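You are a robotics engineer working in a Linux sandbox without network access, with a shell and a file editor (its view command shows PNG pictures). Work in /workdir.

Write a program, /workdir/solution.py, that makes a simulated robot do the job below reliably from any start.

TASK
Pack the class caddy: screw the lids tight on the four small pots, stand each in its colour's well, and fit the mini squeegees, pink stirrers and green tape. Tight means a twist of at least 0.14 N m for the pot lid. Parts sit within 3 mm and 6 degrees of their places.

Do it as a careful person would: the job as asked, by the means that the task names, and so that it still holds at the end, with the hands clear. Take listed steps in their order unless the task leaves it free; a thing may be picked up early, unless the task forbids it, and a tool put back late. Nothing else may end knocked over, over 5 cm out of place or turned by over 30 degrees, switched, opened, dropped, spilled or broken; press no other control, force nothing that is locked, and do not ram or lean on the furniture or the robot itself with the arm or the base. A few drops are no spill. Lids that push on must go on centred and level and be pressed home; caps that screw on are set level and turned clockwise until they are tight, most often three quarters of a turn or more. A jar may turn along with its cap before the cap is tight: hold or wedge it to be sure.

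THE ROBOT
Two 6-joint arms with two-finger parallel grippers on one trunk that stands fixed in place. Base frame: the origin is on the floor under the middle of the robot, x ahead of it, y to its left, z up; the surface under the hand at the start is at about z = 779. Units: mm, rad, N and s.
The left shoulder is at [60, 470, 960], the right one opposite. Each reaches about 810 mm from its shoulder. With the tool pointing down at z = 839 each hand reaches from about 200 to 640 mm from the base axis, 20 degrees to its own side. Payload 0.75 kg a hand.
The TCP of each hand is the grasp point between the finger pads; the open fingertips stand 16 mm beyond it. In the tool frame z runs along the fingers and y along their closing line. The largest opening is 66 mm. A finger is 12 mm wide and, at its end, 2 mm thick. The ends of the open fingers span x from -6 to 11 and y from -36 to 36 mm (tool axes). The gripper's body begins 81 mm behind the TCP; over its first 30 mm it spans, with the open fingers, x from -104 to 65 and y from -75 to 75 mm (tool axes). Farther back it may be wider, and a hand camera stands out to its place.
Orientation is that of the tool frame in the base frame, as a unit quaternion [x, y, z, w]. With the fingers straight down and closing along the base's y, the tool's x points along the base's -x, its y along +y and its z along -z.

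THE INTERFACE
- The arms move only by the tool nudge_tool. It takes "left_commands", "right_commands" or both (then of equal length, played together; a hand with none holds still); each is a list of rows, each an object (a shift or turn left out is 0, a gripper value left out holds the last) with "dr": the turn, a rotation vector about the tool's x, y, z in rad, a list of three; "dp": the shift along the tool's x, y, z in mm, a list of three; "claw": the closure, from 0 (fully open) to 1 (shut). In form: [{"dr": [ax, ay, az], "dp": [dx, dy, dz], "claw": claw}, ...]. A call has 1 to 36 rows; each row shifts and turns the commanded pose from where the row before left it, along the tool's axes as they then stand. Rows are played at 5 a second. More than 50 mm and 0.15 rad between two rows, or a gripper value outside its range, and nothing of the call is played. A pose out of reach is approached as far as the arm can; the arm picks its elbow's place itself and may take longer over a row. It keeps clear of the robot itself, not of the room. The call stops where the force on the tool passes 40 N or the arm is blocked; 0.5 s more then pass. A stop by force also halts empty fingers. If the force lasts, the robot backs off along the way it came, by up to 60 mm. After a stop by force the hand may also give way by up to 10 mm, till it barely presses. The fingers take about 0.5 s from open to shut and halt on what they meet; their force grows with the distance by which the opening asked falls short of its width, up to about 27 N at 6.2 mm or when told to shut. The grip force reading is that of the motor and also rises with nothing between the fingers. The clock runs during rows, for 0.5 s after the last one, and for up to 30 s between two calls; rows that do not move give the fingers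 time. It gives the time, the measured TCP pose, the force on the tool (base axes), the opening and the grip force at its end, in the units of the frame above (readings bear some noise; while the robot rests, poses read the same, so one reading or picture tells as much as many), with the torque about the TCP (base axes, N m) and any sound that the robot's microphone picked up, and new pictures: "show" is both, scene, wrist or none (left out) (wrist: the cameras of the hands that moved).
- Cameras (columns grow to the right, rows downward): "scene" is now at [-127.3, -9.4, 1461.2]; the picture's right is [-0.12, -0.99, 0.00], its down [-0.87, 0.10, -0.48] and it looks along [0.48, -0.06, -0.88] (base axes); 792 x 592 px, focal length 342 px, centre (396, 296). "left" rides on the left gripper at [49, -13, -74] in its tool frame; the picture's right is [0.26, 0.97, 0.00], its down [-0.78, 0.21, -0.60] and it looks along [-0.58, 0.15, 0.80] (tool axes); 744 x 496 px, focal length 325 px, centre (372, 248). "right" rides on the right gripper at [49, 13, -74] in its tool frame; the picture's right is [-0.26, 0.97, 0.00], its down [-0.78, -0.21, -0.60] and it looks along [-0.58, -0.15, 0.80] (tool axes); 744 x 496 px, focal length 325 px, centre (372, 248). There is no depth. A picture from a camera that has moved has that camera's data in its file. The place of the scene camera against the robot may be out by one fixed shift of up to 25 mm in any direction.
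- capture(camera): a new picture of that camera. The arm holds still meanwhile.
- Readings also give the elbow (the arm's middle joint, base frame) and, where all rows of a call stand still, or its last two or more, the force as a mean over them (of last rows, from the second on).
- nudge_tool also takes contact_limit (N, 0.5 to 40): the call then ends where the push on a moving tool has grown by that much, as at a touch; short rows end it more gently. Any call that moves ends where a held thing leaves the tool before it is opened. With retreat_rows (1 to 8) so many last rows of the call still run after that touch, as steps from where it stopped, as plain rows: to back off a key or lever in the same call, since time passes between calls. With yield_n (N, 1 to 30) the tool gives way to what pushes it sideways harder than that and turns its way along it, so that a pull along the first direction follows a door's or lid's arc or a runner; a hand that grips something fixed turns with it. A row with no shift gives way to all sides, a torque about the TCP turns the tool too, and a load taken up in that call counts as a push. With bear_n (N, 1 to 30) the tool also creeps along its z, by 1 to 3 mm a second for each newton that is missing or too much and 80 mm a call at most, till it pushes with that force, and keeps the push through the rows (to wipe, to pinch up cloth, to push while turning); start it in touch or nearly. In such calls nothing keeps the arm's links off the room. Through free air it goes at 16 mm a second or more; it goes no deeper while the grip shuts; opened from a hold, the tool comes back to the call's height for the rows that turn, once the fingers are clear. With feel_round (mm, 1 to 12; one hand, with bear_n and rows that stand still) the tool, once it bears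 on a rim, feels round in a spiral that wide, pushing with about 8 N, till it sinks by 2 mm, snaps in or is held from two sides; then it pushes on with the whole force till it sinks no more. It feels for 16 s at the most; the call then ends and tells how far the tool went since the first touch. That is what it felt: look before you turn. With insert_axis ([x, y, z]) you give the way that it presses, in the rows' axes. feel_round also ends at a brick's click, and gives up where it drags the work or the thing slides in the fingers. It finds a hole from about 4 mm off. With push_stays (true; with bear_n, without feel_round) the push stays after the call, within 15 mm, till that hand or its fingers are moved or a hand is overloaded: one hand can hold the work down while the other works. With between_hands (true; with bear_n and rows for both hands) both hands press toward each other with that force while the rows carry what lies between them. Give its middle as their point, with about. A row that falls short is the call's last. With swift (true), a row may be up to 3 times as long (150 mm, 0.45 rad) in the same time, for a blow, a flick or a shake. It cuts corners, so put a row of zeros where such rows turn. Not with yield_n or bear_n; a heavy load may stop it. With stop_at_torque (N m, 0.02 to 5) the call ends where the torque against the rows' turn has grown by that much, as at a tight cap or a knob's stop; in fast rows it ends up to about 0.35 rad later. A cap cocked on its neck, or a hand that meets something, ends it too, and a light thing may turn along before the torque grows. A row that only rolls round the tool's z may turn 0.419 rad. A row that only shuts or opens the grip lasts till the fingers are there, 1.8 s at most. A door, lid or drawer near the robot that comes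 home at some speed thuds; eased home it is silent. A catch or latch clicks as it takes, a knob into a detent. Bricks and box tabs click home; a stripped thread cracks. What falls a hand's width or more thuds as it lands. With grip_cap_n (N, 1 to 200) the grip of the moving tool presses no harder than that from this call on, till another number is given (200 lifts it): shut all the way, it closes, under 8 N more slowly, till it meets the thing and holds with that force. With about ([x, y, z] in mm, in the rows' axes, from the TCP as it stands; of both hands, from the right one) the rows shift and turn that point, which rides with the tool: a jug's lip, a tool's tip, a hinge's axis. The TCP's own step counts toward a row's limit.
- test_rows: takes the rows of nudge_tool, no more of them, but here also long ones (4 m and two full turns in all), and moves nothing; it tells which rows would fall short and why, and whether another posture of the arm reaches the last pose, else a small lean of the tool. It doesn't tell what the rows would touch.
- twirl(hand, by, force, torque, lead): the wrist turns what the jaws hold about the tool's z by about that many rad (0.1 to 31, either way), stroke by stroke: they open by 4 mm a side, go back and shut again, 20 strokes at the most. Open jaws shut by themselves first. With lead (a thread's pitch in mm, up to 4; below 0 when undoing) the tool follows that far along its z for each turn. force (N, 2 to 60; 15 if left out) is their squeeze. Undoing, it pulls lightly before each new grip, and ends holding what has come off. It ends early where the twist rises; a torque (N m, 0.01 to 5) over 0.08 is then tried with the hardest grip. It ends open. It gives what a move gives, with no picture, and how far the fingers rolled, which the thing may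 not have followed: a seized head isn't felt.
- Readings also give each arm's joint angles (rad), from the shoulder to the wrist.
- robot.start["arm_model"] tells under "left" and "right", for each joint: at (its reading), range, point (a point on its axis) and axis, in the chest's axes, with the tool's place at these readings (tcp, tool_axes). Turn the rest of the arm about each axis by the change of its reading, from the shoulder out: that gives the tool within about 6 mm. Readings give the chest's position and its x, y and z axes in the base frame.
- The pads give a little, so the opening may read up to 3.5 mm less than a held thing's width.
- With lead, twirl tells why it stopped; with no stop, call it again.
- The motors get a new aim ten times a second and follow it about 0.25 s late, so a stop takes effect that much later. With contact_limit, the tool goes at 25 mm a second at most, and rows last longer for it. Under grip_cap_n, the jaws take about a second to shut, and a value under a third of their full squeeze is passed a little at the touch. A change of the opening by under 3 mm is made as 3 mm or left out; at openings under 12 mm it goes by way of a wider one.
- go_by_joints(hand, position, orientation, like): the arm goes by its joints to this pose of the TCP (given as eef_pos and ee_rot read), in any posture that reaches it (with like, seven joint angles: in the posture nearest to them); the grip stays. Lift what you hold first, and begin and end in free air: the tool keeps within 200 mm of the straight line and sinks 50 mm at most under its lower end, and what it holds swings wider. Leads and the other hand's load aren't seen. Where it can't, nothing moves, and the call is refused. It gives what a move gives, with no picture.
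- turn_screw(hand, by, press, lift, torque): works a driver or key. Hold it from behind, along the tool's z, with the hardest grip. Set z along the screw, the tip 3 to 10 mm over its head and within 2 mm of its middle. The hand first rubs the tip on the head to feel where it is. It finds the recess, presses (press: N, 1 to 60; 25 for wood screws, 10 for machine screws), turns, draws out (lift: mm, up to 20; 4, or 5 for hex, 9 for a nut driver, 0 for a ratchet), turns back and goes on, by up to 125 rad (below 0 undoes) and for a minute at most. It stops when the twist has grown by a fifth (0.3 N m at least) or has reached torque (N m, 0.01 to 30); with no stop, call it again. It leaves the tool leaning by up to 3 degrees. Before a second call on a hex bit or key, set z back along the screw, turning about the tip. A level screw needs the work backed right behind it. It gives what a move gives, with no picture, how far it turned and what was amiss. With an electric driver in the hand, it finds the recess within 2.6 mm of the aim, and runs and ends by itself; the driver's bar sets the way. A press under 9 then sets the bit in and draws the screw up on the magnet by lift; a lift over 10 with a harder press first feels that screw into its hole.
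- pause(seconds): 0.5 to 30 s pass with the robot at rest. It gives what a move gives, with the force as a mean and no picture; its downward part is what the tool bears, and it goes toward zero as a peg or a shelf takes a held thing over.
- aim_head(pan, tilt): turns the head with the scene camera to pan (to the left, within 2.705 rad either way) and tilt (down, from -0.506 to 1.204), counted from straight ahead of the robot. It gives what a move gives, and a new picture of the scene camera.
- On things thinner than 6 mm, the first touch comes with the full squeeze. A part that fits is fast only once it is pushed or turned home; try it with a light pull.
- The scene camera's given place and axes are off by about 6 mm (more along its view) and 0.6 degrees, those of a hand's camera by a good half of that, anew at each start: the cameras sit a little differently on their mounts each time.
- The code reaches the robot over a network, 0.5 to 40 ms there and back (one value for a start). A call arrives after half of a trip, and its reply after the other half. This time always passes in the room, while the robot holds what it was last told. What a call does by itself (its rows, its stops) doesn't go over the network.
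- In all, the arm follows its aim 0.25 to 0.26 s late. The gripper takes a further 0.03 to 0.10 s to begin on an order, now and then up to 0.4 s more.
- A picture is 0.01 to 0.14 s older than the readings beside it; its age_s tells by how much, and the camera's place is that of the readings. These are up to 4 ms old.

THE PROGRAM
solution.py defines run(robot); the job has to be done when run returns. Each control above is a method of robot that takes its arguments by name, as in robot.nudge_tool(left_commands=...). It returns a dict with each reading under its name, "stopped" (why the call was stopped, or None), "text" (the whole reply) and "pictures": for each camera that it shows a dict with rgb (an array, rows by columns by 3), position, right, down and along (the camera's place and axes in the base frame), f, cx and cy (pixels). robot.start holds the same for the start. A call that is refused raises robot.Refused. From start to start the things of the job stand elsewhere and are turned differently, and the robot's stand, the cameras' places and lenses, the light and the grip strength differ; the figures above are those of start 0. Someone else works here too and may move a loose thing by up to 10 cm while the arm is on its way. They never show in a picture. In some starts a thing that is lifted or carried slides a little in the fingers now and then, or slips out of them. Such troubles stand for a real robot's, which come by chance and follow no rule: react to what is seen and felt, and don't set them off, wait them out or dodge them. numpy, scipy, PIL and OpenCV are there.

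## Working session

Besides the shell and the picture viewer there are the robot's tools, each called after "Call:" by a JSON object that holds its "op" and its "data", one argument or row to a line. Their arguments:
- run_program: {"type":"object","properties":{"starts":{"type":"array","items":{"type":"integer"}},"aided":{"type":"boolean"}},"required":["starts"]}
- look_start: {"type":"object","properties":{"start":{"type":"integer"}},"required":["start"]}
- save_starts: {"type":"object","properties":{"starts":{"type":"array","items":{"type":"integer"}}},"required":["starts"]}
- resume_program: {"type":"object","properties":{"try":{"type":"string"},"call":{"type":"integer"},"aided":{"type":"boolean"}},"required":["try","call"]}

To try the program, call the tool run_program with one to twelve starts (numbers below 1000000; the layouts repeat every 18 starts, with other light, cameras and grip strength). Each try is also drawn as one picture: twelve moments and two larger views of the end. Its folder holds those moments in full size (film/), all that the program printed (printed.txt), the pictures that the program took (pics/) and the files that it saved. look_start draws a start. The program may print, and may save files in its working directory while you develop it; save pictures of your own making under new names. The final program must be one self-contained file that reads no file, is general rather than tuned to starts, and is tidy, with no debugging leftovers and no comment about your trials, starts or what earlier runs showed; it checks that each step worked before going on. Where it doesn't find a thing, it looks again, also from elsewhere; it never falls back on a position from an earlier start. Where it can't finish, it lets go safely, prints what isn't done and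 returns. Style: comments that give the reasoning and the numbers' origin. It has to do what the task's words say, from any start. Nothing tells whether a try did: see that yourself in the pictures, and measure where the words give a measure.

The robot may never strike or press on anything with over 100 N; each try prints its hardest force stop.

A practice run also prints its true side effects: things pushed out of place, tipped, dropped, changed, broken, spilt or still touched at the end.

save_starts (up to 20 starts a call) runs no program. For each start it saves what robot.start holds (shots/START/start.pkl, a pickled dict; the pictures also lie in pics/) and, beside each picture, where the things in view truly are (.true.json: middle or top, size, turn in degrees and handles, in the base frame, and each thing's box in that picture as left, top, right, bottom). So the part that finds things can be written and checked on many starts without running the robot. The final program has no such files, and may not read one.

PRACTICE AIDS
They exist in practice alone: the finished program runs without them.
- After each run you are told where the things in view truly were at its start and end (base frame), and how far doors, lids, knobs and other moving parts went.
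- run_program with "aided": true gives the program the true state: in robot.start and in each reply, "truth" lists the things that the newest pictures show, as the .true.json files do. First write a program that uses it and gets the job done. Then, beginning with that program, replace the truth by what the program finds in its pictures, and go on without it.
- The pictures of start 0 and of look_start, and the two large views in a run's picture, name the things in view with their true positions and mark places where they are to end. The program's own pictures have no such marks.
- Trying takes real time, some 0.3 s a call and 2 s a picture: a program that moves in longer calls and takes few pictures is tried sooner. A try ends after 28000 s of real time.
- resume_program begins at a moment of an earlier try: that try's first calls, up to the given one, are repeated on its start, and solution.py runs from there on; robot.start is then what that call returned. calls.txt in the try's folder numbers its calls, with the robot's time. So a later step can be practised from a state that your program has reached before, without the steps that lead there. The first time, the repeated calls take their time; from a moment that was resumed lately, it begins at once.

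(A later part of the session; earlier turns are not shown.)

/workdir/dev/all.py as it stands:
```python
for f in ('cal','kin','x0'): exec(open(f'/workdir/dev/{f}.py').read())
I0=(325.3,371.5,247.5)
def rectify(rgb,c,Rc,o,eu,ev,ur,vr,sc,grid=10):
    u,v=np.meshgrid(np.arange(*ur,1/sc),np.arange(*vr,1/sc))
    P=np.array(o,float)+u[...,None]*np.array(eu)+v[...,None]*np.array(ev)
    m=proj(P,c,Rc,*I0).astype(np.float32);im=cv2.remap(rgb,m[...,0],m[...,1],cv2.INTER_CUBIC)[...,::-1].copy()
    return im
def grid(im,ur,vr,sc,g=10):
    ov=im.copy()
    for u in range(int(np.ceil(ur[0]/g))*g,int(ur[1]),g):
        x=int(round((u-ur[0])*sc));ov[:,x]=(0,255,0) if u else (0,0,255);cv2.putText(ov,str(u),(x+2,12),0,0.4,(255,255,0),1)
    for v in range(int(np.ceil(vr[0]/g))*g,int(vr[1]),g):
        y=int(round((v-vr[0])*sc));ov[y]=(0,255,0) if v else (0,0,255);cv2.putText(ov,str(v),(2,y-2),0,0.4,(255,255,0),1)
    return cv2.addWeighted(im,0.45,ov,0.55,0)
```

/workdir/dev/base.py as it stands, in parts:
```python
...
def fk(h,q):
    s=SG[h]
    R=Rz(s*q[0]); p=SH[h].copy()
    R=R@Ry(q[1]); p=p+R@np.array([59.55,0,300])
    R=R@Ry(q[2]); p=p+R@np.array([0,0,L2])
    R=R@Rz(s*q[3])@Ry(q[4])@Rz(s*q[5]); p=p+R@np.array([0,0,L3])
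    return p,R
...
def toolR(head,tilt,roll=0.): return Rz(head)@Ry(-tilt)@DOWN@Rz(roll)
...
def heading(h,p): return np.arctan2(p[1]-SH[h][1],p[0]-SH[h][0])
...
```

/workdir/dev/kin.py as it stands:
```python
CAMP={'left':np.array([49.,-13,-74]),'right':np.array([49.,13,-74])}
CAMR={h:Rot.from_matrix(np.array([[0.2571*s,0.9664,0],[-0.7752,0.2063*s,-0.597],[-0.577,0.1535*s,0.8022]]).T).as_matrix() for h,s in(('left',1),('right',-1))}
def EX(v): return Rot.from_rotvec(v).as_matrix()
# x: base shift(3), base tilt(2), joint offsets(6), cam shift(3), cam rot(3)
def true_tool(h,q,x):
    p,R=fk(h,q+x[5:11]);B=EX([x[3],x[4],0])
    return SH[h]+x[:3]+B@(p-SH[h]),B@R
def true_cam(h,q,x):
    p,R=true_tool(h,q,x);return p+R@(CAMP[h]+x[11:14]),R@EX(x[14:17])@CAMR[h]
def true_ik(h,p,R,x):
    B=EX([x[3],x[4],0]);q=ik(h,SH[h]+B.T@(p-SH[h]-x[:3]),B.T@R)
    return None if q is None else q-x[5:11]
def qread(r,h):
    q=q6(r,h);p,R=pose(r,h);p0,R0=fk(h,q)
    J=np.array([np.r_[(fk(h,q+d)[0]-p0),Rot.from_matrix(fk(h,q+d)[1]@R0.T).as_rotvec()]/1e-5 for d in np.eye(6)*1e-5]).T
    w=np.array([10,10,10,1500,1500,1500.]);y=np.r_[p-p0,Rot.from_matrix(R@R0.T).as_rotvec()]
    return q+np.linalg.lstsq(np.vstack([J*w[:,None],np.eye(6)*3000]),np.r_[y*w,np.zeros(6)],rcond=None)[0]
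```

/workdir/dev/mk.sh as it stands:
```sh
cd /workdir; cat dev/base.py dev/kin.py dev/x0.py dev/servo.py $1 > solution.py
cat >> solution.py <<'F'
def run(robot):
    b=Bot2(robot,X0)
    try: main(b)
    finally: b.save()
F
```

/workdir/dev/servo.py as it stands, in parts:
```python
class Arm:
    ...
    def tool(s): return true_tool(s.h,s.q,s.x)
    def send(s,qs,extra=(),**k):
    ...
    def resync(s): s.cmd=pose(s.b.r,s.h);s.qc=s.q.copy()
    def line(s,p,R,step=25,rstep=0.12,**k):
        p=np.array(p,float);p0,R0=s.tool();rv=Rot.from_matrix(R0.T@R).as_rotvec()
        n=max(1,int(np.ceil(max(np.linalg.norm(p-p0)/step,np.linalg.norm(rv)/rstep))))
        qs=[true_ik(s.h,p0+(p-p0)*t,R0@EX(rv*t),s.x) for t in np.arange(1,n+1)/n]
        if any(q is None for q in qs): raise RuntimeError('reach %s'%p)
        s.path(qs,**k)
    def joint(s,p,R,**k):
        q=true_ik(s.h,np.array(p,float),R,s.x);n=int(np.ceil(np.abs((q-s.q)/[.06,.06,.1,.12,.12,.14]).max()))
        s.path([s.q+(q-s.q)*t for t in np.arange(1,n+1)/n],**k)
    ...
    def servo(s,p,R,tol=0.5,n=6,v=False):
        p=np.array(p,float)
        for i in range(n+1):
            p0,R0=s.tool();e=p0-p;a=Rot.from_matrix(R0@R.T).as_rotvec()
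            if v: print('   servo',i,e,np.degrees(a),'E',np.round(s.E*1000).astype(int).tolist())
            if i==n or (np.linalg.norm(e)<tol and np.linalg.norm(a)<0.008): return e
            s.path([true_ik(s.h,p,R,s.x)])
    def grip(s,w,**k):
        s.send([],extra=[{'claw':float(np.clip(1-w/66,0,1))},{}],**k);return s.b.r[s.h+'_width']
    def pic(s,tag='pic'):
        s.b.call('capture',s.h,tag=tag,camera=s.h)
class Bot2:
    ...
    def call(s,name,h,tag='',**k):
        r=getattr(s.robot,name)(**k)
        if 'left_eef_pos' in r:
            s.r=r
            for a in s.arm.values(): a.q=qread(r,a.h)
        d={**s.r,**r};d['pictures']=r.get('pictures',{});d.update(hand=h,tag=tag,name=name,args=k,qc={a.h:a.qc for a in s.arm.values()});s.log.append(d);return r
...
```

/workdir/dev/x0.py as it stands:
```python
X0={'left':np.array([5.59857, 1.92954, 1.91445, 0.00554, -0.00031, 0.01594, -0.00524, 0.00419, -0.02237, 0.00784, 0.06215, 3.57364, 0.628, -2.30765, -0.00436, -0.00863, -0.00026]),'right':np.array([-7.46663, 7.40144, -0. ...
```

```bash
cd /workdir && sed -n '/joint 3/,$p' runs/007_start0/printed.txt | cut -c1-110; sed -n 1,8p runs/007_start0/calls.txt | cut -c1-300; tail -3 runs/007_start0/calls.txt
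```

```text
joint 3
 cmd [0. 0. 0. 4. 0. 0.] q [-0.5  7.  -7.9  6.6 10.1 -1.7] F [-9.1, -9.8, -2.4]
 cmd [0. 0. 0. 8. 0. 0.] q [-0.5  7.  -8.1  6.6 10.  -1.7] F [-7.2, -8.2, -1.9]
 cmd [ 0.  0.  0. 12.  0.  0.] q [-0.9  7.  -8.4 17.2 10.  -3.6] F [-5.2, -4.1, -0.4]
 cmd [ 0.  0.  0. 16.  0.  0.] q [-0.9  6.9 -8.4 17.5  9.7 -3.5] F [-4.3, -3.8, 0.0]
 cmd [ 0.  0.  0. 20.  0.  0.] q [-0.8  7.  -8.5 17.5  9.7 -3.5] F [-4.1, -3.8, -0.6]
 cmd [ 0.  0.  0. 16.  0.  0.] q [-0.7  7.5 -9.9 17.6 10.1 -3.6] F [-3.8, -3.6, -0.5]
 cmd [ 0.  0.  0. 12.  0.  0.] q [-0.7  7.6 -9.8 17.6 10.  -3.6] F [0.6, 1.5, 0.3]
 cmd [0. 0. 0. 8. 0. 0.] q [-0.7  7.6 -9.8 17.6 10.  -3.6] F [0.3, 0.3, 0.7]
 cmd [0. 0. 0. 4. 0. 0.] q [-0.7  7.4 -8.2 13.6  5.  -3.4] F [6.2, 7.1, 1.2]
 cmd [0. 0. 0. 0. 0. 0.] q [-0.8  7.5 -8.1 13.6  4.9 -5.4] F [3.6, 6.3, 0.8]
 cmd [ 0.  0.  0. -4.  0.  0.] q [-1.   7.1 -8.2  3.4 10.  -5.3] F [-10.8, -12.1, -1.8]
 cmd [ 0.  0.  0. -8.  0.  0.] q [-1.   6.9 -8.4  3.4 10.  -5.3] F [-8.8, -10.7, -2.9]
 cmd [  0.   0.   0. -12.   0.   0.] q [-0.8  7.2 -8.6 -1.3  4.6 -7.4] F [0.2, 0.3, 0.2]
 cmd [  0.   0.   0. -16.   0.   0.] q [-0.8  7.2 -8.6 -1.3  4.6 -7.4] F [-0.3, 0.8, 0.5]
 cmd [  0.   0.   0. -20.   0.   0.] q [ -0.6   7.   -8.6 -10.5   9.4  -7.6] F [-7.8, -9.7, -1.7]
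 cmd [  0.   0.   0. -16.   0.   0.] q [-0.7  7.6 -9.9 -9.9  8.  -5.3] F [1.1, 1.4, 1.4]
 cmd [  0.   0.   0. -12.   0.   0.] q [ -0.8   7.6  -9.5 -10.1   6.6  -3.6] F [2.3, 3.1, 1.6]
 cmd [ 0.  0.  0. -8.  0.  0.] q [ -0.7   7.1  -8.1 -10.2   6.2  -3.5] F [2.8, 2.7, 1.8]
 cmd [ 0.  0.  0. -4.  0.  0.] q [-0.5  7.2 -8.1 -0.2  6.1 -3.5] F [-2.3, -1.4, 0.3]
 cmd [0. 0. 0. 0. 0. 0.] q [-0.5  7.2 -8.  -0.2  6.1 -3.5] F [5.9, 5.9, 3.0]
joint 4
 cmd [0. 0. 0. 0. 4. 0.] q [-0.2  7.5 -8.4  6.7 11.6 -8.3] F [-7.6, -8.5, -1.5]
 cmd [0. 0. 0. 0. 8. 0.] q [-0.4  7.9 -9.9  8.4 12.  -8.6] F [-5.8, -7.1, -1.1]
 cmd [ 0.  0.  0.  0. 12.  0.] q [-0.4  8.  -9.8  8.4 12.  -8.6] F [7.5, 7.7, 2.3]
 cmd [ 0.  0.  0.  0. 16.  0.] q [-0.5  7.2 -8.4  3.4 21.6 -3.7] F [-5.2, -7.1, -0.7]
 cmd [ 0.  0.  0.  0. 20.  0.] q [-0.7  7.7 -9.5  3.2 22.3 -3.9] F [-3.2, -4.3, -0.3]
 cmd [ 0.  0.  0.  0. 16.  0.] q [-0.6  7.8 -9.6  3.2 22.2 -3.9] F [-4.1, -5.3, -1.6]
 cmd [ 0.  0.  0.  0. 12.  0.] q [ -0.5   8.4 -10.4   3.3  22.   -1.8] F [2.5, 1.9, 0.7]
 cmd [0. 0. 0. 0. 8. 0.] q [ -0.7   8.4 -10.5   6.6  15.2  -5.4] F [6.2, 7.3, 1.5]
 cmd [0. 0. 0. 0. 4. 0.] q [-0.7  7.8 -9.8  6.7 15.2 -5.4] F [2.6, 2.9, 0.7]
 cmd [0. 0. 0. 0. 0. 0.] q [-0.7  7.8 -9.8  6.7 15.2 -5.4] F [-3.8, -4.3, -0.9]
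 cmd [ 0.  0.  0.  0. -4.  0.] q [-0.7  7.9 -9.3  5.7  3.6 -5.5] F [2.3, 2.4, 0.1]
 cmd [ 0.  0.  0.  0. -8.  0.] q [-0.7  7.9 -9.3  5.7  3.6 -5.5] F [-3.6, -3.7, -0.7]
 cmd [  0.   0.   0.   0. -12.   0.] q [ -0.5   8.6 -11.6  10.3   0.9 -12.7] F [-4.4, -2.9, 0.0]
 cmd [  0.   0.   0.   0. -16.   0.] q [ -0.7   8.4 -11.5   6.3  -3.9  -5.7] F [-3.5, -3.1, -0.1]
 cmd [  0.   0.   0.   0. -20.   0.] q [ -0.7   8.4 -11.6   6.4  -4.   -5.7] F [-2.0, -0.5, 0.7]
 cmd [  0.   0.   0.   0. -16.   0.] q [ -0.7   8.5 -11.6   5.7  -6.   -5.1] F [1.4, 3.0, 1.6]
 cmd [  0.   0.   0.   0. -12.   0.] q [ -0.6   8.6 -11.7   5.5  -6.2  -5.4] F [-3.0, -4.3, -1.4]
 cmd [ 0.  0.  0.  0. -8.  0.] q [-0.6  8.4 -4.7  5.4 -6.1 -1.5] F [6.4, 6.0, 0.6]
 cmd [ 0.  0.  0.  0. -4.  0.] q [-0.7  8.3 -4.6  5.4 -6.  -1.5] F [3.6, 4.9, 0.6]
 cmd [0. 0. 0. 0. 0. 0.] q [-0.4  8.7 -3.3  5.3 -5.9 -1.8] F [0.9, 2.1, -1.3]
joint 5
 cmd [0. 0. 0. 0. 0. 4.] q [-0.7  8.6 -3.4  5.2  3.   1.3] F [-4.5, -5.9, -1.5]
 cmd [0. 0. 0. 0. 0. 8.] q [-0.7  8.4 -3.5  5.1  3.1  1.3] F [-5.5, -5.4, -1.8]
 cmd [ 0.  0.  0.  0.  0. 12.] q [-0.6  8.4 -3.7  5.3  2.7  1.4] F [5.9, 7.6, 0.8]
 cmd [ 0.  0.  0.  0.  0. 16.] q [-0.6  7.7 -3.1  5.8  2.9  8.6] F [-1.7, -1.7, -2.0]
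 cmd [ 0.  0.  0.  0.  0. 20.] q [-0.7  7.6 -3.2  5.5  2.7  8.6] F [-6.6, -6.9, -1.1]
 cmd [ 0.  0.  0.  0.  0. 16.] q [-0.6  7.5 -3.4  5.5  2.7  8.6] F [-5.6, -6.8, -2.1]
 cmd [ 0.  0.  0.  0.  0. 12.] q [-0.3  7.6 -4.   5.6  2.9  8.6] F [-5.7, -6.0, -1.4]
 cmd [0. 0. 0. 0. 0. 8.] q [-0.7  7.8 -9.8  5.7  8.3  6.7] F [-8.3, -9.7, -2.3]
 cmd [0. 0. 0. 0. 0. 4.] q [ -0.8   8.5 -10.4   5.9   8.1  -0.1] F [-2.3, -2.7, -0.3]
 cmd [0. 0. 0. 0. 0. 0.] q [ -0.6   8.5 -10.4   6.4   8.   -5.8] F [-2.9, -1.5, 0.3]
 cmd [ 0.  0.  0.  0.  0. -4.] q [ -0.7   8.5 -10.5   6.6   8.   -5.4] F [-2.2, -2.5, -0.2]
 cmd [ 0.  0.  0.  0.  0. -8.] q [ -0.6   8.5 -10.5   6.5   8.  -12.7] F [-2.2, -3.7, 0.1]
 cmd [  0.   0.   0.   0.   0. -12.] q [ -0.6   8.6 -10.8   6.7   7.5 -19.4] F [3.2, 5.4, 1.2]
 cmd [  0.   0.   0.   0.   0. -16.] q [ -0.6   8.7 -10.7   6.7   7.5 -19.4] F [3.4, 4.5, 2.1]
 cmd [  0.   0.   0.   0.   0. -20.] q [ -0.6   8.7 -10.4   6.4   5.9 -24.6] F [3.3, 4.6, 0.5]
 cmd [  0.   0.   0.   0.   0. -16.] q [ -0.6   8.8 -10.3   6.4   5.9 -24.6] F [3.8, 4.2, 2.0]
 cmd [  0.   0.   0.   0.   0. -12.] q [ -0.6   8.4  -8.7   6.7   4.7 -14.4] F [4.5, 5.1, 0.5]
 cmd [ 0.  0.  0.  0.  0. -8.] q [ -0.7   8.5  -8.7   6.6   5.  -14.1] F [3.2, 3.8, 0.8]
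 cmd [ 0.  0.  0.  0.  0. -4.] q [ -0.6   8.4  -8.5   6.8   5.3 -14.1] F [3.3, 3.7, 1.1]
 cmd [0. 0. 0. 0. 0. 0.] q [-0.4  8.5 -8.4  6.5  5.2 -1.5] F [1.0, 1.6, 1.0]
1 3.0 s nudge_tool
2 5.6 s nudge_tool
3 7.2 s pause
4 8.7 s pause
5 9.7 s nudge_tool
6 10.6 s nudge_tool
7 11.6 s nudge_tool
8 12.5 s nudge_tool
158 155.3 s nudge_tool
159 156.2 s nudge_tool
160 157.2 s nudge_tool
```

```bash
cd /workdir && cat > /tmp/qq.py <<'F'
exec(open('/workdir/dev/all.py').read())
log=pickle.load(open('/workdir/runs/007_start0/log.pkl','rb'))
h='right'
C=np.array([r['qc'][h] for r in log[4:]]);Q=np.array([qread(r,h) for r in log[4:]])
C=C[1:];Q=Q[:-1]
np.set_printoptions(precision=4)
for i in range(100,len(C)):
    p,R=fk(h,C[i]);r=Rot.from_matrix(R);pm,Rm=fk(h,Q[i])
    print(i,np.round((C[i]-C[0])*1000)[3:],np.round((Q[i]-C[0])*1000,0)[2:],r.as_quat(),r.as_rotvec(),r.as_euler('xyz'),np.round(p,1))
F
python3 /tmp/qq.py
```

```text
100 [20.  0.  0.] [-9. 17. 10. -4.] [0.0152 0.9525 0.0214 0.3034] [0.0403 2.5242 0.0566] [3.0804 0.6154 3.0902] [544.3 -68.7 919.5]
101 [16.  0.  0.] [-10.  18.  10.  -4.] [0.0144 0.9521 0.0202 0.3047] [0.0381 2.5214 0.0536] [3.0835 0.6184 3.0928] [544.8 -69.1 919.8]
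102 [12.  0.  0.] [-10.  18.  10.  -4.] [0.0136 0.9517 0.0191 0.3061] [0.0359 2.5186 0.0506] [3.0866 0.6213 3.0954] [545.2 -69.4 920.1]
103 [8. 0. 0.] [-10.  18.  10.  -4.] [0.0128 0.9513 0.018  0.3075] [0.0338 2.5158 0.0475] [3.0897 0.6243 3.098 ] [545.7 -69.8 920.5]
104 [4. 0. 0.] [-8. 14.  5. -3.] [0.012  0.9509 0.0168 0.3089] [0.0316 2.513  0.0445] [3.0929 0.6273 3.1006] [546.2 -70.1 920.8]
105 [0. 0. 0.] [-8. 14.  5. -5.] [0.0111 0.9505 0.0157 0.3102] [0.0294 2.5102 0.0415] [3.0961 0.6303 3.1033] [546.6 -70.4 921.1]
106 [-4.  0.  0.] [-8.  3. 10. -5.] [0.0103 0.95   0.0146 0.3116] [0.0273 2.5074 0.0385] [3.0992 0.6332 3.106 ] [547.1 -70.8 921.4]
107 [-8.  0.  0.] [-8.  3. 10. -5.] [0.0095 0.9496 0.0134 0.313 ] [0.0251 2.5046 0.0354] [3.1024 0.6362 3.1086] [547.5 -71.1 921.8]
108 [-12.   0.   0.] [-9. -1.  5. -7.] [0.0087 0.9492 0.0123 0.3143] [0.023  2.5018 0.0324] [3.1057 0.6391 3.1113] [548.  -71.5 922.1]
109 [-16.   0.   0.] [-9. -1.  5. -7.] [0.0079 0.9488 0.0112 0.3157] [0.0208 2.4989 0.0294] [3.1089 0.6421 3.1141] [548.4 -71.8 922.4]
110 [-20.   0.   0.] [ -9. -11.   9.  -8.] [0.0071 0.9483 0.01   0.3171] [0.0187 2.4961 0.0264] [3.1121 0.645  3.1168] [548.9 -72.1 922.8]
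111 [-16.   0.   0.] [-10. -10.   8.  -5.] [0.0079 0.9488 0.0112 0.3157] [0.0208 2.4989 0.0294] [3.1089 0.6421 3.1141] [548.4 -71.8 922.4]
112 [-12.   0.   0.] [ -9. -10.   7.  -4.] [0.0087 0.9492 0.0123 0.3143] [0.023  2.5018 0.0324] [3.1057 0.6391 3.1113] [548.  -71.5 922.1]
113 [-8.  0.  0.] [ -8. -10.   6.  -4.] [0.0095 0.9496 0.0134 0.313 ] [0.0251 2.5046 0.0354] [3.1024 0.6362 3.1086] [547.5 -71.1 921.8]
114 [-4.  0.  0.] [-8. -0.  6. -3.] [0.0103 0.95   0.0146 0.3116] [0.0273 2.5074 0.0385] [3.0992 0.6332 3.106 ] [547.1 -70.8 921.4]
115 [0. 0. 0.] [-8. -0.  6. -3.] [0.0111 0.9505 0.0157 0.3102] [0.0294 2.5102 0.0415] [3.0961 0.6303 3.1033] [546.6 -70.4 921.1]
116 [0. 4. 0.] [-8.  7. 12. -8.] [0.0117 0.9508 0.0141 0.3093] [0.0308 2.5123 0.0372] [3.0996 0.6283 3.1034] [546.3 -71.1 920.9]
117 [0. 8. 0.] [-10.   8.  12.  -9.] [0.0122 0.9511 0.0124 0.3083] [0.0322 2.5143 0.0328] [3.1032 0.6264 3.1035] [546.  -71.8 920.6]
118 [ 0. 12.  0.] [-10.   8.  12.  -9.] [0.0127 0.9514 0.0108 0.3074] [0.0337 2.5163 0.0285] [3.1067 0.6244 3.1036] [545.6 -72.5 920.4]
119 [ 0. 16.  0.] [-8.  3. 22. -4.] [0.0133 0.9518 0.0091 0.3064] [0.0351 2.5184 0.0241] [3.1102 0.6225 3.1037] [545.3 -73.2 920.1]
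120 [ 0. 20.  0.] [-9.  3. 22. -4.] [0.0138 0.9521 0.0075 0.3055] [0.0365 2.5204 0.0198] [3.1138 0.6205 3.1037] [545.  -73.9 919.9]
121 [ 0. 16.  0.] [-10.   3.  22.  -4.] [0.0133 0.9518 0.0091 0.3064] [0.0351 2.5184 0.0241] [3.1102 0.6225 3.1037] [545.3 -73.2 920.1]
122 [ 0. 12.  0.] [-10.   3.  22.  -2.] [0.0127 0.9514 0.0108 0.3074] [0.0337 2.5163 0.0285] [3.1067 0.6244 3.1036] [545.6 -72.5 920.4]
123 [0. 8. 0.] [-10.   7.  15.  -5.] [0.0122 0.9511 0.0124 0.3083] [0.0322 2.5143 0.0328] [3.1032 0.6264 3.1035] [546.  -71.8 920.6]
124 [0. 4. 0.] [-10.   7.  15.  -5.] [0.0117 0.9508 0.0141 0.3093] [0.0308 2.5123 0.0372] [3.0996 0.6283 3.1034] [546.3 -71.1 920.9]
125 [0. 0. 0.] [-10.   7.  15.  -5.] [0.0111 0.9505 0.0157 0.3102] [0.0294 2.5102 0.0415] [3.0961 0.6303 3.1033] [546.6 -70.4 921.1]
126 [ 0. -4.  0.] [-9.  6.  4. -6.] [0.0106 0.9501 0.0174 0.3112] [0.028  2.5082 0.0458] [3.0925 0.6322 3.1032] [546.9 -69.8 921.4]
127 [ 0. -8.  0.] [-9.  6.  4. -6.] [0.0101 0.9498 0.019  0.3121] [0.0266 2.5061 0.0501] [3.0889 0.6342 3.1031] [547.3 -69.1 921.6]
128 [  0. -12.   0.] [-12.  10.   1. -13.] [0.0096 0.9495 0.0206 0.3131] [0.0252 2.504  0.0545] [3.0854 0.6361 3.1029] [547.6 -68.4 921.9]
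129 [  0. -16.   0.] [-12.   6.  -4.  -6.] [0.009  0.9491 0.0223 0.314 ] [0.0238 2.502  0.0588] [3.0818 0.6381 3.1028] [547.9 -67.7 922.2]
130 [  0. -20.   0.] [-12.   6.  -4.  -6.] [0.0085 0.9488 0.0239 0.315 ] [0.0224 2.4999 0.0631] [3.0782 0.64   3.1026] [548.2 -67.  922.4]
131 [  0. -16.   0.] [-12.   6.  -6.  -5.] [0.009  0.9491 0.0223 0.314 ] [0.0238 2.502  0.0588] [3.0818 0.6381 3.1028] [547.9 -67.7 922.2]
132 [  0. -12.   0.] [-12.   6.  -6.  -5.] [0.0096 0.9495 0.0206 0.3131] [0.0252 2.504  0.0545] [3.0854 0.6361 3.1029] [547.6 -68.4 921.9]
133 [ 0. -8.  0.] [-5.  5. -6. -2.] [0.0101 0.9498 0.019  0.3121] [0.0266 2.5061 0.0501] [3.0889 0.6342 3.1031] [547.3 -69.1 921.6]
134 [ 0. -4.  0.] [-5.  5. -6. -2.] [0.0106 0.9501 0.0174 0.3112] [0.028  2.5082 0.0458] [3.0925 0.6322 3.1032] [546.9 -69.8 921.4]
135 [0. 0. 0.] [-3.  5. -6. -2.] [0.0111 0.9505 0.0157 0.3102] [0.0294 2.5102 0.0415] [3.0961 0.6303 3.1033] [546.6 -70.4 921.1]
136 [0. 0. 4.] [-3.  5.  3.  1.] [0.013  0.9504 0.0163 0.3102] [0.0345 2.5102 0.0431] [3.0931 0.6301 3.0983] [546.6 -70.4 921.1]
137 [0. 0. 8.] [-4.  5.  3.  1.] [0.0149 0.9504 0.0169 0.3102] [0.0395 2.5102 0.0448] [3.0902 0.6299 3.0934] [546.6 -70.4 921.1]
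138 [ 0.  0. 12.] [-4.  5.  3.  1.] [0.0169 0.9504 0.0176 0.3101] [0.0445 2.5101 0.0464] [3.0873 0.6297 3.0885] [546.6 -70.4 921.1]
139 [ 0.  0. 16.] [-3.  6.  3.  9.] [0.0188 0.9503 0.0182 0.3101] [0.0495 2.5101 0.048 ] [3.0844 0.6295 3.0835] [546.6 -70.4 921.1]
140 [ 0.  0. 20.] [-3.  5.  3.  9.] [0.0207 0.9503 0.0188 0.3101] [0.0545 2.51   0.0497] [3.0815 0.6292 3.0786] [546.6 -70.4 921.1]
141 [ 0.  0. 16.] [-3.  5.  3.  9.] [0.0188 0.9503 0.0182 0.3101] [0.0495 2.5101 0.048 ] [3.0844 0.6295 3.0835] [546.6 -70.4 921.1]
142 [ 0.  0. 12.] [-4.  6.  3.  9.] [0.0169 0.9504 0.0176 0.3101] [0.0445 2.5101 0.0464] [3.0873 0.6297 3.0885] [546.6 -70.4 921.1]
143 [0. 0. 8.] [-10.   6.   8.   7.] [0.0149 0.9504 0.0169 0.3102] [0.0395 2.5102 0.0448] [3.0902 0.6299 3.0934] [546.6 -70.4 921.1]
144 [0. 0. 4.] [-10.   6.   8.  -0.] [0.013  0.9504 0.0163 0.3102] [0.0345 2.5102 0.0431] [3.0931 0.6301 3.0983] [546.6 -70.4 921.1]
145 [0. 0. 0.] [-10.   6.   8.  -6.] [0.0111 0.9505 0.0157 0.3102] [0.0294 2.5102 0.0415] [3.0961 0.6303 3.1033] [546.6 -70.4 921.1]
146 [ 0.  0. -4.] [-11.   7.   8.  -5.] [0.0092 0.9505 0.0151 0.3103] [0.0244 2.5102 0.0398] [3.099  0.6305 3.1082] [546.6 -70.4 921.1]
147 [ 0.  0. -8.] [-11.   6.   8. -13.] [0.0073 0.9505 0.0145 0.3103] [0.0194 2.5102 0.0382] [3.1019 0.6306 3.1132] [546.6 -70.4 921.1]
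148 [  0.   0. -12.] [-11.   7.   8. -19.] [0.0054 0.9505 0.0138 0.3103] [0.0144 2.5102 0.0366] [3.1048 0.6308 3.1181] [546.6 -70.4 921.1]
149 [  0.   0. -16.] [-11.   7.   8. -19.] [0.0035 0.9505 0.0132 0.3103] [0.0094 2.5102 0.0349] [3.1077 0.6309 3.1231] [546.6 -70.4 921.1]
150 [  0.   0. -20.] [-10.   6.   6. -25.] [0.0016 0.9505 0.0126 0.3104] [0.0043 2.5102 0.0333] [3.1106 0.631  3.128 ] [546.6 -70.4 921.1]
151 [  0.   0. -16.] [-10.   6.   6. -25.] [0.0035 0.9505 0.0132 0.3103] [0.0094 2.5102 0.0349] [3.1077 0.6309 3.1231] [546.6 -70.4 921.1]
152 [  0.   0. -12.] [ -9.   7.   5. -14.] [0.0054 0.9505 0.0138 0.3103] [0.0144 2.5102 0.0366] [3.1048 0.6308 3.1181] [546.6 -70.4 921.1]
153 [ 0.  0. -8.] [ -9.   7.   5. -14.] [0.0073 0.9505 0.0145 0.3103] [0.0194 2.5102 0.0382] [3.1019 0.6306 3.1132] [546.6 -70.4 921.1]
154 [ 0.  0. -4.] [ -9.   7.   5. -14.] [0.0092 0.9505 0.0151 0.3103] [0.0244 2.5102 0.0398] [3.099  0.6305 3.1082] [546.6 -70.4 921.1]
```

```bash
cd /workdir && cat > /tmp/qq.py <<'F'
exec(open('/workdir/dev/all.py').read())
log=pickle.load(open('/workdir/runs/007_start0/log.pkl','rb'))
h='right'
def jac(h,q):
    p0,R0=fk(h,q)
    return np.array([np.r_[(fk(h,q+d)[0]-p0)/1000,Rot.from_matrix(fk(h,q+d)[1]@R0.T).as_rotvec()]/1e-5 for d in np.eye(6)*1e-5]).T
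C=np.array([r['qc'][h] for r in log[4:]]);Q=np.array([qread(r,h) for r in log[4:]])
T=np.array([jac(h,qread(r,h)).T@np.r_[r[h+'_force'],r[h+'_ft_torque']] for r in log[4:]])
C=C[1:];Q=Q[:-1];T=T[:-1]
E=(Q-C)*1000
for j in range(6):
    A=np.c_[E[:,j],np.ones(len(E))];k=np.linalg.lstsq(A,T[:,j],rcond=None)[0];print(j,k*1000,np.std(T[:,j]-A@k),np.std(T[:,j]))
for i in list(range(0,64))+list(range(96,len(C))):
    print(i,np.round((C[i]-C[0])*1000).astype(int),np.round(E[i]).astype(int),T[i])
F
python3 /tmp/qq.py
```

```text
0 [ 57.05 -97.1 ] 0.8123857039389609 0.8143488358266053
1 [  86.56 -496.14] 1.0956009492058691 1.3071653961754819
2 [ 161.1  1665.99] 2.0298543161948754 2.116599539097891
3 [ 20.95 -91.55] 0.21231364418132734 0.2206064095069388
4 [ 120.57 -472.96] 1.3951791135981146 1.4874647773413785
5 [ 3.11 21.51] 0.04729850308876443 0.04852922579494879
0 [0 0 0 0 0 0] [-2  2 -6 10  6 -9] [-1.6   0.48  3.06  0.22  2.58  0.07]
1 [2 0 0 0 0 0] [-4  2 -6 10  6 -9] [-0.62  0.36  2.66  0.4   2.2   0.07]
2 [3 0 0 0 0 0] [-4  2 -6  8  6 -8] [-0.82  0.25  1.75  0.19  1.47  0.06]
3 [5 0 0 0 0 0] [-2  3 -7  8  6 -5] [-1.58  0.47  2.95  0.22  2.36  0.06]
4 [6 0 0 0 0 0] [-2  3 -8  6  6 -1] [-0.95  0.19  2.73  0.36  2.26  0.08]
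5 [8 0 0 0 0 0] [-3  4 -8  6  1 -2] [ 0.04 -1.18 -0.32 -0.06  0.26  0.03]
6 [6 0 0 0 0 0] [-2  3 -7  6  1 -3] [ 0.01 -1.31 -0.52 -0.13  0.15  0.  ]
7 [5 0 0 0 0 0] [-1  4 -7  6 -1 -5] [ 0.7  -1.83 -2.7  -0.32 -1.45  0.01]
8 [3 0 0 0 0 0] [ 0  4 -7  7 -2 -6] [ 0.8  -1.94 -2.45 -0.29 -1.17  0.01]
9 [2 0 0 0 0 0] [ 1  4 -5  7 -2 -5] [ 0.84 -1.28 -2.55 -0.27 -1.57  0.01]
10 [0 0 0 0 0 0] [ 2  4 -4  2  6 -2] [ 0.03 -0.87 -0.62 -0.07 -0.05  0.07]
11 [-1  0  0  0  0  0] [ 2  4 -4  2  6 -1] [-0.8  -0.24  0.54 -0.09  0.79  0.05]
12 [-3  0  0  0  0  0] [ 3  4 -4  2  6 -3] [-0.16 -0.34  0.15 -0.02  0.47  0.06]
13 [-4  0  0  0  0  0] [ 4  4 -5  2  5 -3] [ 1.17 -1.77 -2.34 -0.17 -1.21 -0.  ]
14 [-6  0  0  0  0  0] [ 3  4 -4  2  3 -5] [ 0.03 -0.93 -1.25 -0.3  -0.5  -0.04]
15 [-7  0  0  0  0  0] [ 1  5 -8  9 12 -7] [-1.38  1.48  4.31  0.32  3.04 -0.04]
16 [-9  0  0  0  0  0] [ 2  5 -9  9 12 -8] [-0.65  0.4   2.13  0.13  1.65 -0.03]
17 [-10   0   0   0   0   0] [ 2  5 -9 10 12 -9] [-0.75  0.49  2.11  0.07  1.63 -0.07]
18 [-9  0  0  0  0  0] [ 0  5 -9 10 12 -8] [-0.98  0.    2.03 -0.01  1.73 -0.05]
19 [-7  0  0  0  0  0] [ -1   5 -10  10  12  -9] [-1.1   0.81  3.02  0.19  2.18 -0.03]
20 [-6  0  0  0  0  0] [ -3   5 -10  10  12  -9] [-0.62  0.52  1.27  0.08  0.82  0.01]
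21 [-4  0  0  0  0  0] [ -4   5 -10  10  13 -11] [-0.55 -0.25  0.79 -0.09  0.93 -0.02]
22 [-3  0  0  0  0  0] [ -3   5 -10  10  13 -11] [ 0.12 -0.76 -0.77 -0.14 -0.24 -0.02]
23 [-1  0  0  0  0  0] [ -2   5 -10  10  12 -11] [-0.33 -0.32 -0.17 -0.08  0.06  0.03]
24 [-1  3  0  0  0  0] [ -1   2 -10  10  12  -7] [ 0.35 -1.11 -0.89  0.   -0.2   0.07]
25 [-1  6  0  0  0  0] [-1 -1 -8  8  5 -5] [ 0.01 -1.65 -2.11 -0.27 -0.96  0.05]
26 [-1  9  0  0  0  0] [-1 -3 -3  6 -1  0] [ 0.78 -2.31 -2.65 -0.23 -1.19  0.05]
27 [-1 12  0  0  0  0] [-1 -6 -1  5 -2 -1] [-0.62 -1.24 -0.17 -0.27  0.39 -0.04]
28 [-1 15  0  0  0  0] [-1 -3 -1  6  6 -2] [-1.73  0.64  3.51  0.24  2.74  0.04]
29 [-1 18  0  0  0  0] [-1 -3 -3  5  6 -1] [-0.73 -0.02  2.02  0.24  1.88  0.04]
30 [-1 21  0  0  0  0] [-1 -5 -3  4  7  1] [-0.8  -0.78  1.07  0.04  1.51  0.04]
31 [-1 24  0  0  0  0] [-1 -7 -3  7  6 -8] [-0.47 -1.37  0.29 -0.2   0.99 -0.03]
32 [-1 27  0  0  0  0] [-1 -8 -3  7  1 -8] [-0.27 -2.14 -0.96 -0.32  0.27 -0.04]
33 [-1 30  0  0  0  0] [-1 -6 -3  7 -1 -8] [-0.45 -1.68 -0.65 -0.28  0.3  -0.  ]
34 [-1 27  0  0  0  0] [-1 -3 -3  7 -1 -8] [-0.44 -0.28  1.    0.03  0.88  0.02]
35 [-1 24  0  0  0  0] [-1  0 -3  7  1 -9] [-0.91  0.24  1.94  0.03  1.43 -0.02]
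36 [-1 21  0  0  0  0] [ -1   3  -3   8   5 -11] [-0.09 -0.53  1.02  0.16  1.18  0.03]
37 [-1 18  0  0  0  0] [ -1   6  -3   8   5 -11] [-1.53  2.24  4.15  0.36  2.57 -0.02]
38 [-1 15  0  0  0  0] [ -1   9  -4  12   6 -13] [-0.55  1.09  2.11  0.1   1.41 -0.08]
39 [-1 12  0  0  0  0] [ -1  12  -4  12   6 -13] [-0.53  1.48  1.79  0.3   1.    0.05]
40 [-1  9  0  0  0  0] [ -1  15  -5  12   6 -13] [-0.32  1.75  1.75  0.36  0.63  0.06]
41 [-1  6  0  0  0  0] [ -2  18  -6  12   8 -13] [ 0.12  1.23  0.39  0.07  0.01 -0.02]
42 [-1  3  0  0  0  0] [ -1  20  -8  14   8 -14] [-0.08  2.41  2.38  0.34  0.95 -0.04]
43 [-1  0  0  0  0  0] [ -1  23  -8   9   6 -10] [ 0.91  0.24 -2.19  0.02 -1.91  0.07]
44 [-1 -3  0  0  0  0] [ -1  26  -8   9   6 -10] [-0.02  1.88  0.27  0.12 -0.71 -0.01]
45 [-1 -6  0  0  0  0] [ -1  29  -8   9   8 -11] [ 0.87  1.6  -1.62  0.08 -1.99  0.04]
46 [-1 -9  0  0  0  0] [-1 30 -8  8  6 -9] [ 1.53  2.01 -1.7   0.2  -2.37  0.  ]
47 [ -1 -12   0   0   0   0] [-1 33 -9  8  6 -8] [ 0.71  2.04 -1.1   0.11 -1.9   0.04]
48 [ -1 -15   0   0   0   0] [-2 31 -8  9  6 -8] [ 1.01  1.18 -1.63  0.06 -2.06 -0.  ]
49 [ -1 -18   0   0   0   0] [ -1  34 -10   9   8  -9] [ 0.33  3.33  0.94  0.34 -0.78 -0.02]
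50 [ -1 -21   0   0   0   0] [ -1  32 -10   9  10  -8] [ 0.65  2.6  -0.37  0.21 -1.56 -0.02]
51 [ -1 -24   0   0   0   0] [ -1  34 -12  10  13 -11] [-0.57  3.84  2.26  0.28  0.21 -0.04]
52 [ -1 -27   0   0   0   0] [ -1  36 -13  10  15 -11] [ 0.76  4.37  1.81  0.58 -0.48 -0.03]
53 [ -1 -30   0   0   0   0] [ -1  35 -13  10  17 -11] [ 0.29  3.81  1.4   0.39 -0.6  -0.03]
54 [ -1 -27   0   0   0   0] [ -1  32 -15  10  17  -9] [ 0.93  1.61 -1.62  0.05 -2.    0.01]
55 [ -1 -24   0   0   0   0] [ -1  29 -15  10  10  -8] [ 1.6   0.51 -3.12 -0.01 -2.88  0.01]
56 [ -1 -21   0   0   0   0] [ -1  25 -12   9   6  -3] [ 1.44 -0.38 -4.25 -0.24 -3.44  0.06]
57 [ -1 -18   0   0   0   0] [ -1  22 -10   7   3  -1] [ 1.29 -0.48 -3.88 -0.16 -3.08  0.07]
58 [ -1 -15   0   0   0   0] [-1 19 -3  6 -4 -2] [ 1.01  0.54 -2.63 -0.02 -2.67  0.03]
59 [ -1 -12   0   0   0   0] [-1 16 -2  5 -4  1] [ 1.36 -0.93 -3.96 -0.24 -2.99  0.04]
60 [-1 -9  0  0  0  0] [-1 12 -5  6  8 -5] [-0.14  2.31  2.87  0.39  1.38 -0.09]
61 [-1 -6  0  0  0  0] [-1  9 -5  6  8 -5] [-0.4   0.7   0.51 -0.04  0.26 -0.04]
62 [-1 -3  0  0  0  0] [-1  6 -5  6  5 -2] [ 0.52 -0.61 -0.94  0.03 -0.42  0.05]
63 [-1  0  0  0  0  0] [-1  3 -5  6  5 -1] [-0.6  -0.01  0.51  0.02  0.46  0.05]
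96 [-1  0  0  4  0  0] [-1  7 -8  3 10 -2] [-0.97  1.76  3.57  0.27  2.25 -0.05]
97 [-1  0  0  8  0  0] [ 0  7 -8 -1 10 -2] [-0.96  1.43  2.92  0.21  1.87 -0.05]
98 [-1  0  0 12  0  0] [-1  7 -8  5 10 -4] [ 0.09  0.6   1.68  0.14  1.24 -0.09]
99 [-1  0  0 16  0  0] [-1  7 -8  1 10 -4] [-0.11  0.31  1.33  0.12  1.06 -0.05]
100 [-1  0  0 20  0  0] [-1  7 -9 -3 10 -4] [-0.2   0.71  1.56  0.06  1.12 -0.09]
101 [-1  0  0 16  0  0] [ -1   7 -10   2  10  -4] [-0.27  0.58  1.39  0.08  1.03 -0.03]
102 [-1  0  0 12  0  0] [ -1   8 -10   6  10  -4] [ 0.46 -0.16 -0.35 -0.04 -0.22 -0.05]
103 [-1  0  0  8  0  0] [ -1   8 -10  10  10  -4] [ 0.01 -0.42 -0.32 -0.16 -0.07 -0.04]
104 [-1  0  0  4  0  0] [-1  7 -8 10  5 -3] [ 0.78 -0.86 -2.25 -0.05 -1.47  0.09]
105 [-1  0  0  0  0  0] [-1  7 -8 14  5 -5] [ 1.42 -0.54 -1.61  0.17 -1.11  0.09]
106 [-1  0  0 -4  0  0] [-1  7 -8  7 10 -5] [-1.44  1.51  3.98  0.45  2.75  0.05]
107 [-1  0  0 -8  0  0] [-1  7 -8 11 10 -5] [-1.57  2.1   3.86  0.4   2.42  0.05]
108 [ -1   0   0 -12   0   0] [-1  7 -9 11  5 -7] [-0.01 -0.12 -0.13  0.04 -0.03  0.07]
109 [ -1   0   0 -16   0   0] [-1  7 -9 15  5 -7] [ 0.43 -0.24 -0.18  0.14 -0.03  0.05]
110 [ -1   0   0 -20   0   0] [-1  7 -9  9  9 -8] [-1.52  1.27  3.08  0.35  2.08  0.1 ]
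111 [ -1   0   0 -16   0   0] [ -1   8 -10   6   8  -5] [ 0.07 -0.69 -0.67 -0.2  -0.1  -0.01]
112 [ -1   0   0 -12   0   0] [-1  8 -9  2  7 -4] [ 0.5  -0.89 -1.19 -0.25 -0.53 -0.08]
113 [-1  0  0 -8  0  0] [-1  7 -8 -2  6 -4] [ 0.08 -1.04 -1.29 -0.32 -0.52 -0.05]
114 [-1  0  0 -4  0  0] [ 0  7 -8  4  6 -3] [ 0.19 -0.02  0.52  0.02  0.5  -0.03]
115 [-1  0  0  0  0  0] [-1  7 -8  0  6 -3] [ 0.41 -2.01 -2.76 -0.46 -1.44 -0.02]
116 [-1  0  0  0  4  0] [ 0  8 -8  7  8 -8] [-0.93  1.13  2.81  0.16  1.85 -0.06]
117 [-1  0  0  0  8  0] [  0   8 -10   8   4  -9] [-1.06  0.9   2.27  0.06  1.59 -0.02]
118 [-1  0  0  0 12  0] [  0   8 -10   8   0  -9] [ 0.6  -1.62 -2.98 -0.37 -1.78  0.01]
119 [-1  0  0  0 16  0] [-1  7 -8  3  6 -4] [-1.23  0.54  1.94  0.15  1.38  0.04]
120 [-1  0  0  0 20  0] [-1  8 -9  3  2 -4] [-0.7   0.14  1.02  0.15  0.72  0.08]
121 [-1  0  0  0 16  0] [ -1   8 -10   3   6  -4] [-0.79  1.01  1.81  0.24  1.02  0.03]
122 [-1  0  0  0 12  0] [ -1   8 -10   3  10  -2] [-0.2  -0.29 -0.67 -0.29 -0.26 -0.06]
123 [-1  0  0  0  8  0] [ -1   8 -10   7   7  -5] [ 0.92 -1.08 -2.42 -0.28 -1.54 -0.02]
124 [-1  0  0  0  4  0] [ -1   8 -10   7  11  -5] [ 0.26 -0.42 -0.95 -0.21 -0.54 -0.03]
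125 [-1  0  0  0  0  0] [ -1   8 -10   7  15  -5] [-0.52  0.73  1.53  0.02  1.02 -0.06]
126 [-1  0  0  0 -4  0] [-1  8 -9  6  8 -6] [ 0.12 -0.03 -0.6   0.05 -0.4   0.07]
127 [-1  0  0  0 -8  0] [-1  8 -9  6 12 -6] [-0.32  0.6   1.36  0.21  0.91  0.01]
128 [ -1   0   0   0 -12   0] [ -1   9 -12  10  13 -13] [ 0.17  0.53  1.45  0.16  1.23 -0.04]
129 [ -1   0   0   0 -16   0] [ -1   8 -12   6  12  -6] [-0.31  0.52  1.33  0.28  1.14  0.09]
130 [ -1   0   0   0 -20   0] [ -1   8 -12   6  16  -6] [ 0.37 -0.1   0.39  0.22  0.53  0.07]
131 [ -1   0   0   0 -16   0] [ -1   8 -12   6  10  -5] [ 0.72 -0.79 -0.96  0.08 -0.36  0.04]
132 [ -1   0   0   0 -12   0] [ -1   9 -12   6   6  -5] [-0.76  0.86  1.45  0.12  0.81  0.01]
133 [-1  0  0  0 -8  0] [-1  8 -5  5  2 -2] [ 0.31 -0.68 -2.1  -0.18 -1.51  0.05]
134 [-1  0  0  0 -4  0] [-1  8 -5  5 -2 -2] [ 1.01 -0.76 -1.69 -0.06 -1.31 -0.01]
135 [-1  0  0  0  0  0] [ 0  9 -3  5 -6 -2] [ 0.78  0.47 -0.24  0.17 -0.63  0.02]
136 [-1  0  0  0  0  4] [-1  9 -3  5  3 -3] [-0.93  0.97  1.92  0.17  1.15  0.03]
137 [-1  0  0  0  0  8] [-1  8 -4  5  3 -7] [-0.25  1.17  2.11  0.27  1.15 -0.03]
138 [-1  0  0  0  0 12] [ -1   8  -4   5   3 -11] [ 1.24 -0.63 -2.15 -0.21 -1.53 -0.09]
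139 [-1  0  0  0  0 16] [-1  8 -3  6  3 -7] [-0.02  1.16  1.1   0.2   0.32 -0.02]
140 [-1  0  0  0  0 20] [ -1   8  -3   5   3 -11] [-0.54  0.81  2.25  0.24  1.45 -0.02]
141 [-1  0  0  0  0 16] [-1  7 -3  5  3 -7] [-0.91  1.39  2.45  0.19  1.42 -0.01]
142 [-1  0  0  0  0 12] [ 0  8 -4  6  3 -3] [-0.53  0.98  2.12  0.22  1.31  0.01]
143 [-1  0  0  0  0  8] [ -1   8 -10   6   8  -1] [-1.23  1.63  3.35  0.25  2.11 -0.02]
144 [-1  0  0  0  0  4] [ -1   8 -10   6   8  -4] [-0.46  0.44  1.   -0.04  0.8  -0.05]
145 [-1  0  0  0  0  0] [ -1   8 -10   6   8  -6] [ 0.38  0.06  0.68  0.08  0.61 -0.05]
146 [-1  0  0  0  0 -4] [ -1   9 -11   7   8  -1] [-0.39  0.37  0.91 -0.06  0.75 -0.05]
147 [-1  0  0  0  0 -8] [ -1   9 -11   6   8  -5] [-1.01  0.23  1.01 -0.15  0.97 -0.02]
148 [ -1   0   0   0   0 -12] [ -1   9 -11   7   8  -7] [ 1.24 -0.7  -1.5  -0.08 -0.94 -0.08]
149 [ -1   0   0   0   0 -16] [ -1   9 -11   7   8  -3] [ 0.69 -1.28 -1.76 -0.29 -0.87 -0.05]
150 [ -1   0   0   0   0 -20] [ -1   9 -10   6   6  -5] [ 0.77 -0.27 -1.15 -0.11 -0.77 -0.04]
151 [ -1   0   0   0   0 -16] [ -1   9 -10   6   6  -9] [ 0.37 -1.22 -1.74 -0.32 -0.84 -0.03]
152 [ -1   0   0   0   0 -12] [-1  8 -9  7  5 -2] [ 0.63 -0.58 -1.67 -0.05 -1.24  0.06]
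153 [-1  0  0  0  0 -8] [-1  9 -9  7  5 -6] [ 0.51 -0.7  -1.39 -0.05 -0.93  0.07]
154 [-1  0  0  0  0 -4] [ -1   8  -9   7   5 -10] [ 0.41 -0.84 -1.46 -0.1  -0.89  0.05]
```

```bash
cd /workdir && cat >> dev/servo.py <<'F'
def tr(b,names,near=None,d=80):
    out=[]
    for t in b.r['truth']:
        if any(n in t['name'] for n in names) and (near is None or np.hypot(*(np.array(t['centre'][:2])-near[:2]))<d):
            out.append({k:v for k,v in t.items() if k not in('size','box','foot_top_z')})
    return out
def st(a,tag=''):
    p,R=a.tool();r=a.b.r;h=a.h
    print(tag,'t',r['time'],'p',p,'z',R[:,2]*57.3,'q5 %.2f'%a.q[5],'F',r[h+'_force'],'T',r[h+'_ft_torque'],'w',r[h+'_width'],r[h+'_grip_force'],'stop',r['stopped'])
def extra(r):
    return [l for l in r['text'].split('\n') if not l.startswith(('left_','right_','chest','head pan','time:','left joints','right joints'))]
F
cat > /tmp/e2.py <<'F'
def main(b):
    L,R=b.arm['left'],b.arm['right']
    R.joint([330,-400,1050],toolR(heading('right',[330,-400]),0))
    lid=np.array([281,90,785.]);pot=np.array([280,167,797.])
    Rg=toolR(heading('left',lid),0);off=np.array([2.5,0,0])
    p=np.array([*lid[:2],798.])-Rg@off
    L.joint(p+[0,0,60],Rg);L.servo(p+[0,0,25],Rg,n=3)
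    L.line(p+[0,0,5],Rg,step=8);print(L.servo(p,Rg,n=4,tol=1.0));st(L,'at lid')
    L.grip(0,show='wrist');st(L,'gripped');print(tr(b,['lid'],lid,30),extra(b.r))
    L.line(p+[0,0,60],Rg,show='wrist');st(L,'lifted');t=tr(b,['lid'],lid,30);print(t)
    pt,Rt=L.tool();off=Rt.T@(np.array(t[0]['centre'])-pt);print('in hand',off)
    Rs=toolR(heading('left',pot),0,-2.8)
    p=np.array([*pot[:2],821.])-Rs@off
    L.joint(p+[0,0,30],Rs);L.servo(p+[0,0,12],Rs,n=3);print(L.servo(p+[0,0,6],Rs,n=5,tol=0.8));L.pic();st(L,'above');print(tr(b,['lid','red'],pot,30))
    L.send([],extra=[{}]*8,bear_n=8,show='wrist');st(L,'bear');print(tr(b,['lid','red'],pot,30),extra(b.r))
    for k in range(11):
        b.call('nudge_tool','left',left_commands=[{'dr':[0,0,0.125]}]*4,bear_n=10,about=[float(off[0]),float(off[1]),0],stop_at_torque=0.4,show='wrist');st(L,'turn');print(tr(b,['lid','red'],pot,30),extra(b.r))
    L.resync();L.grip(60,show='wrist');st(L,'open');print(tr(b,['lid','red'],pot,30),extra(b.r))
    p,Rr=L.tool();L.line(p+[0,0,60],Rr,show='wrist');print(tr(b,['lid','red'],pot,30))
F
sh dev/mk.sh /tmp/e2.py
```

```text
(no output)
```

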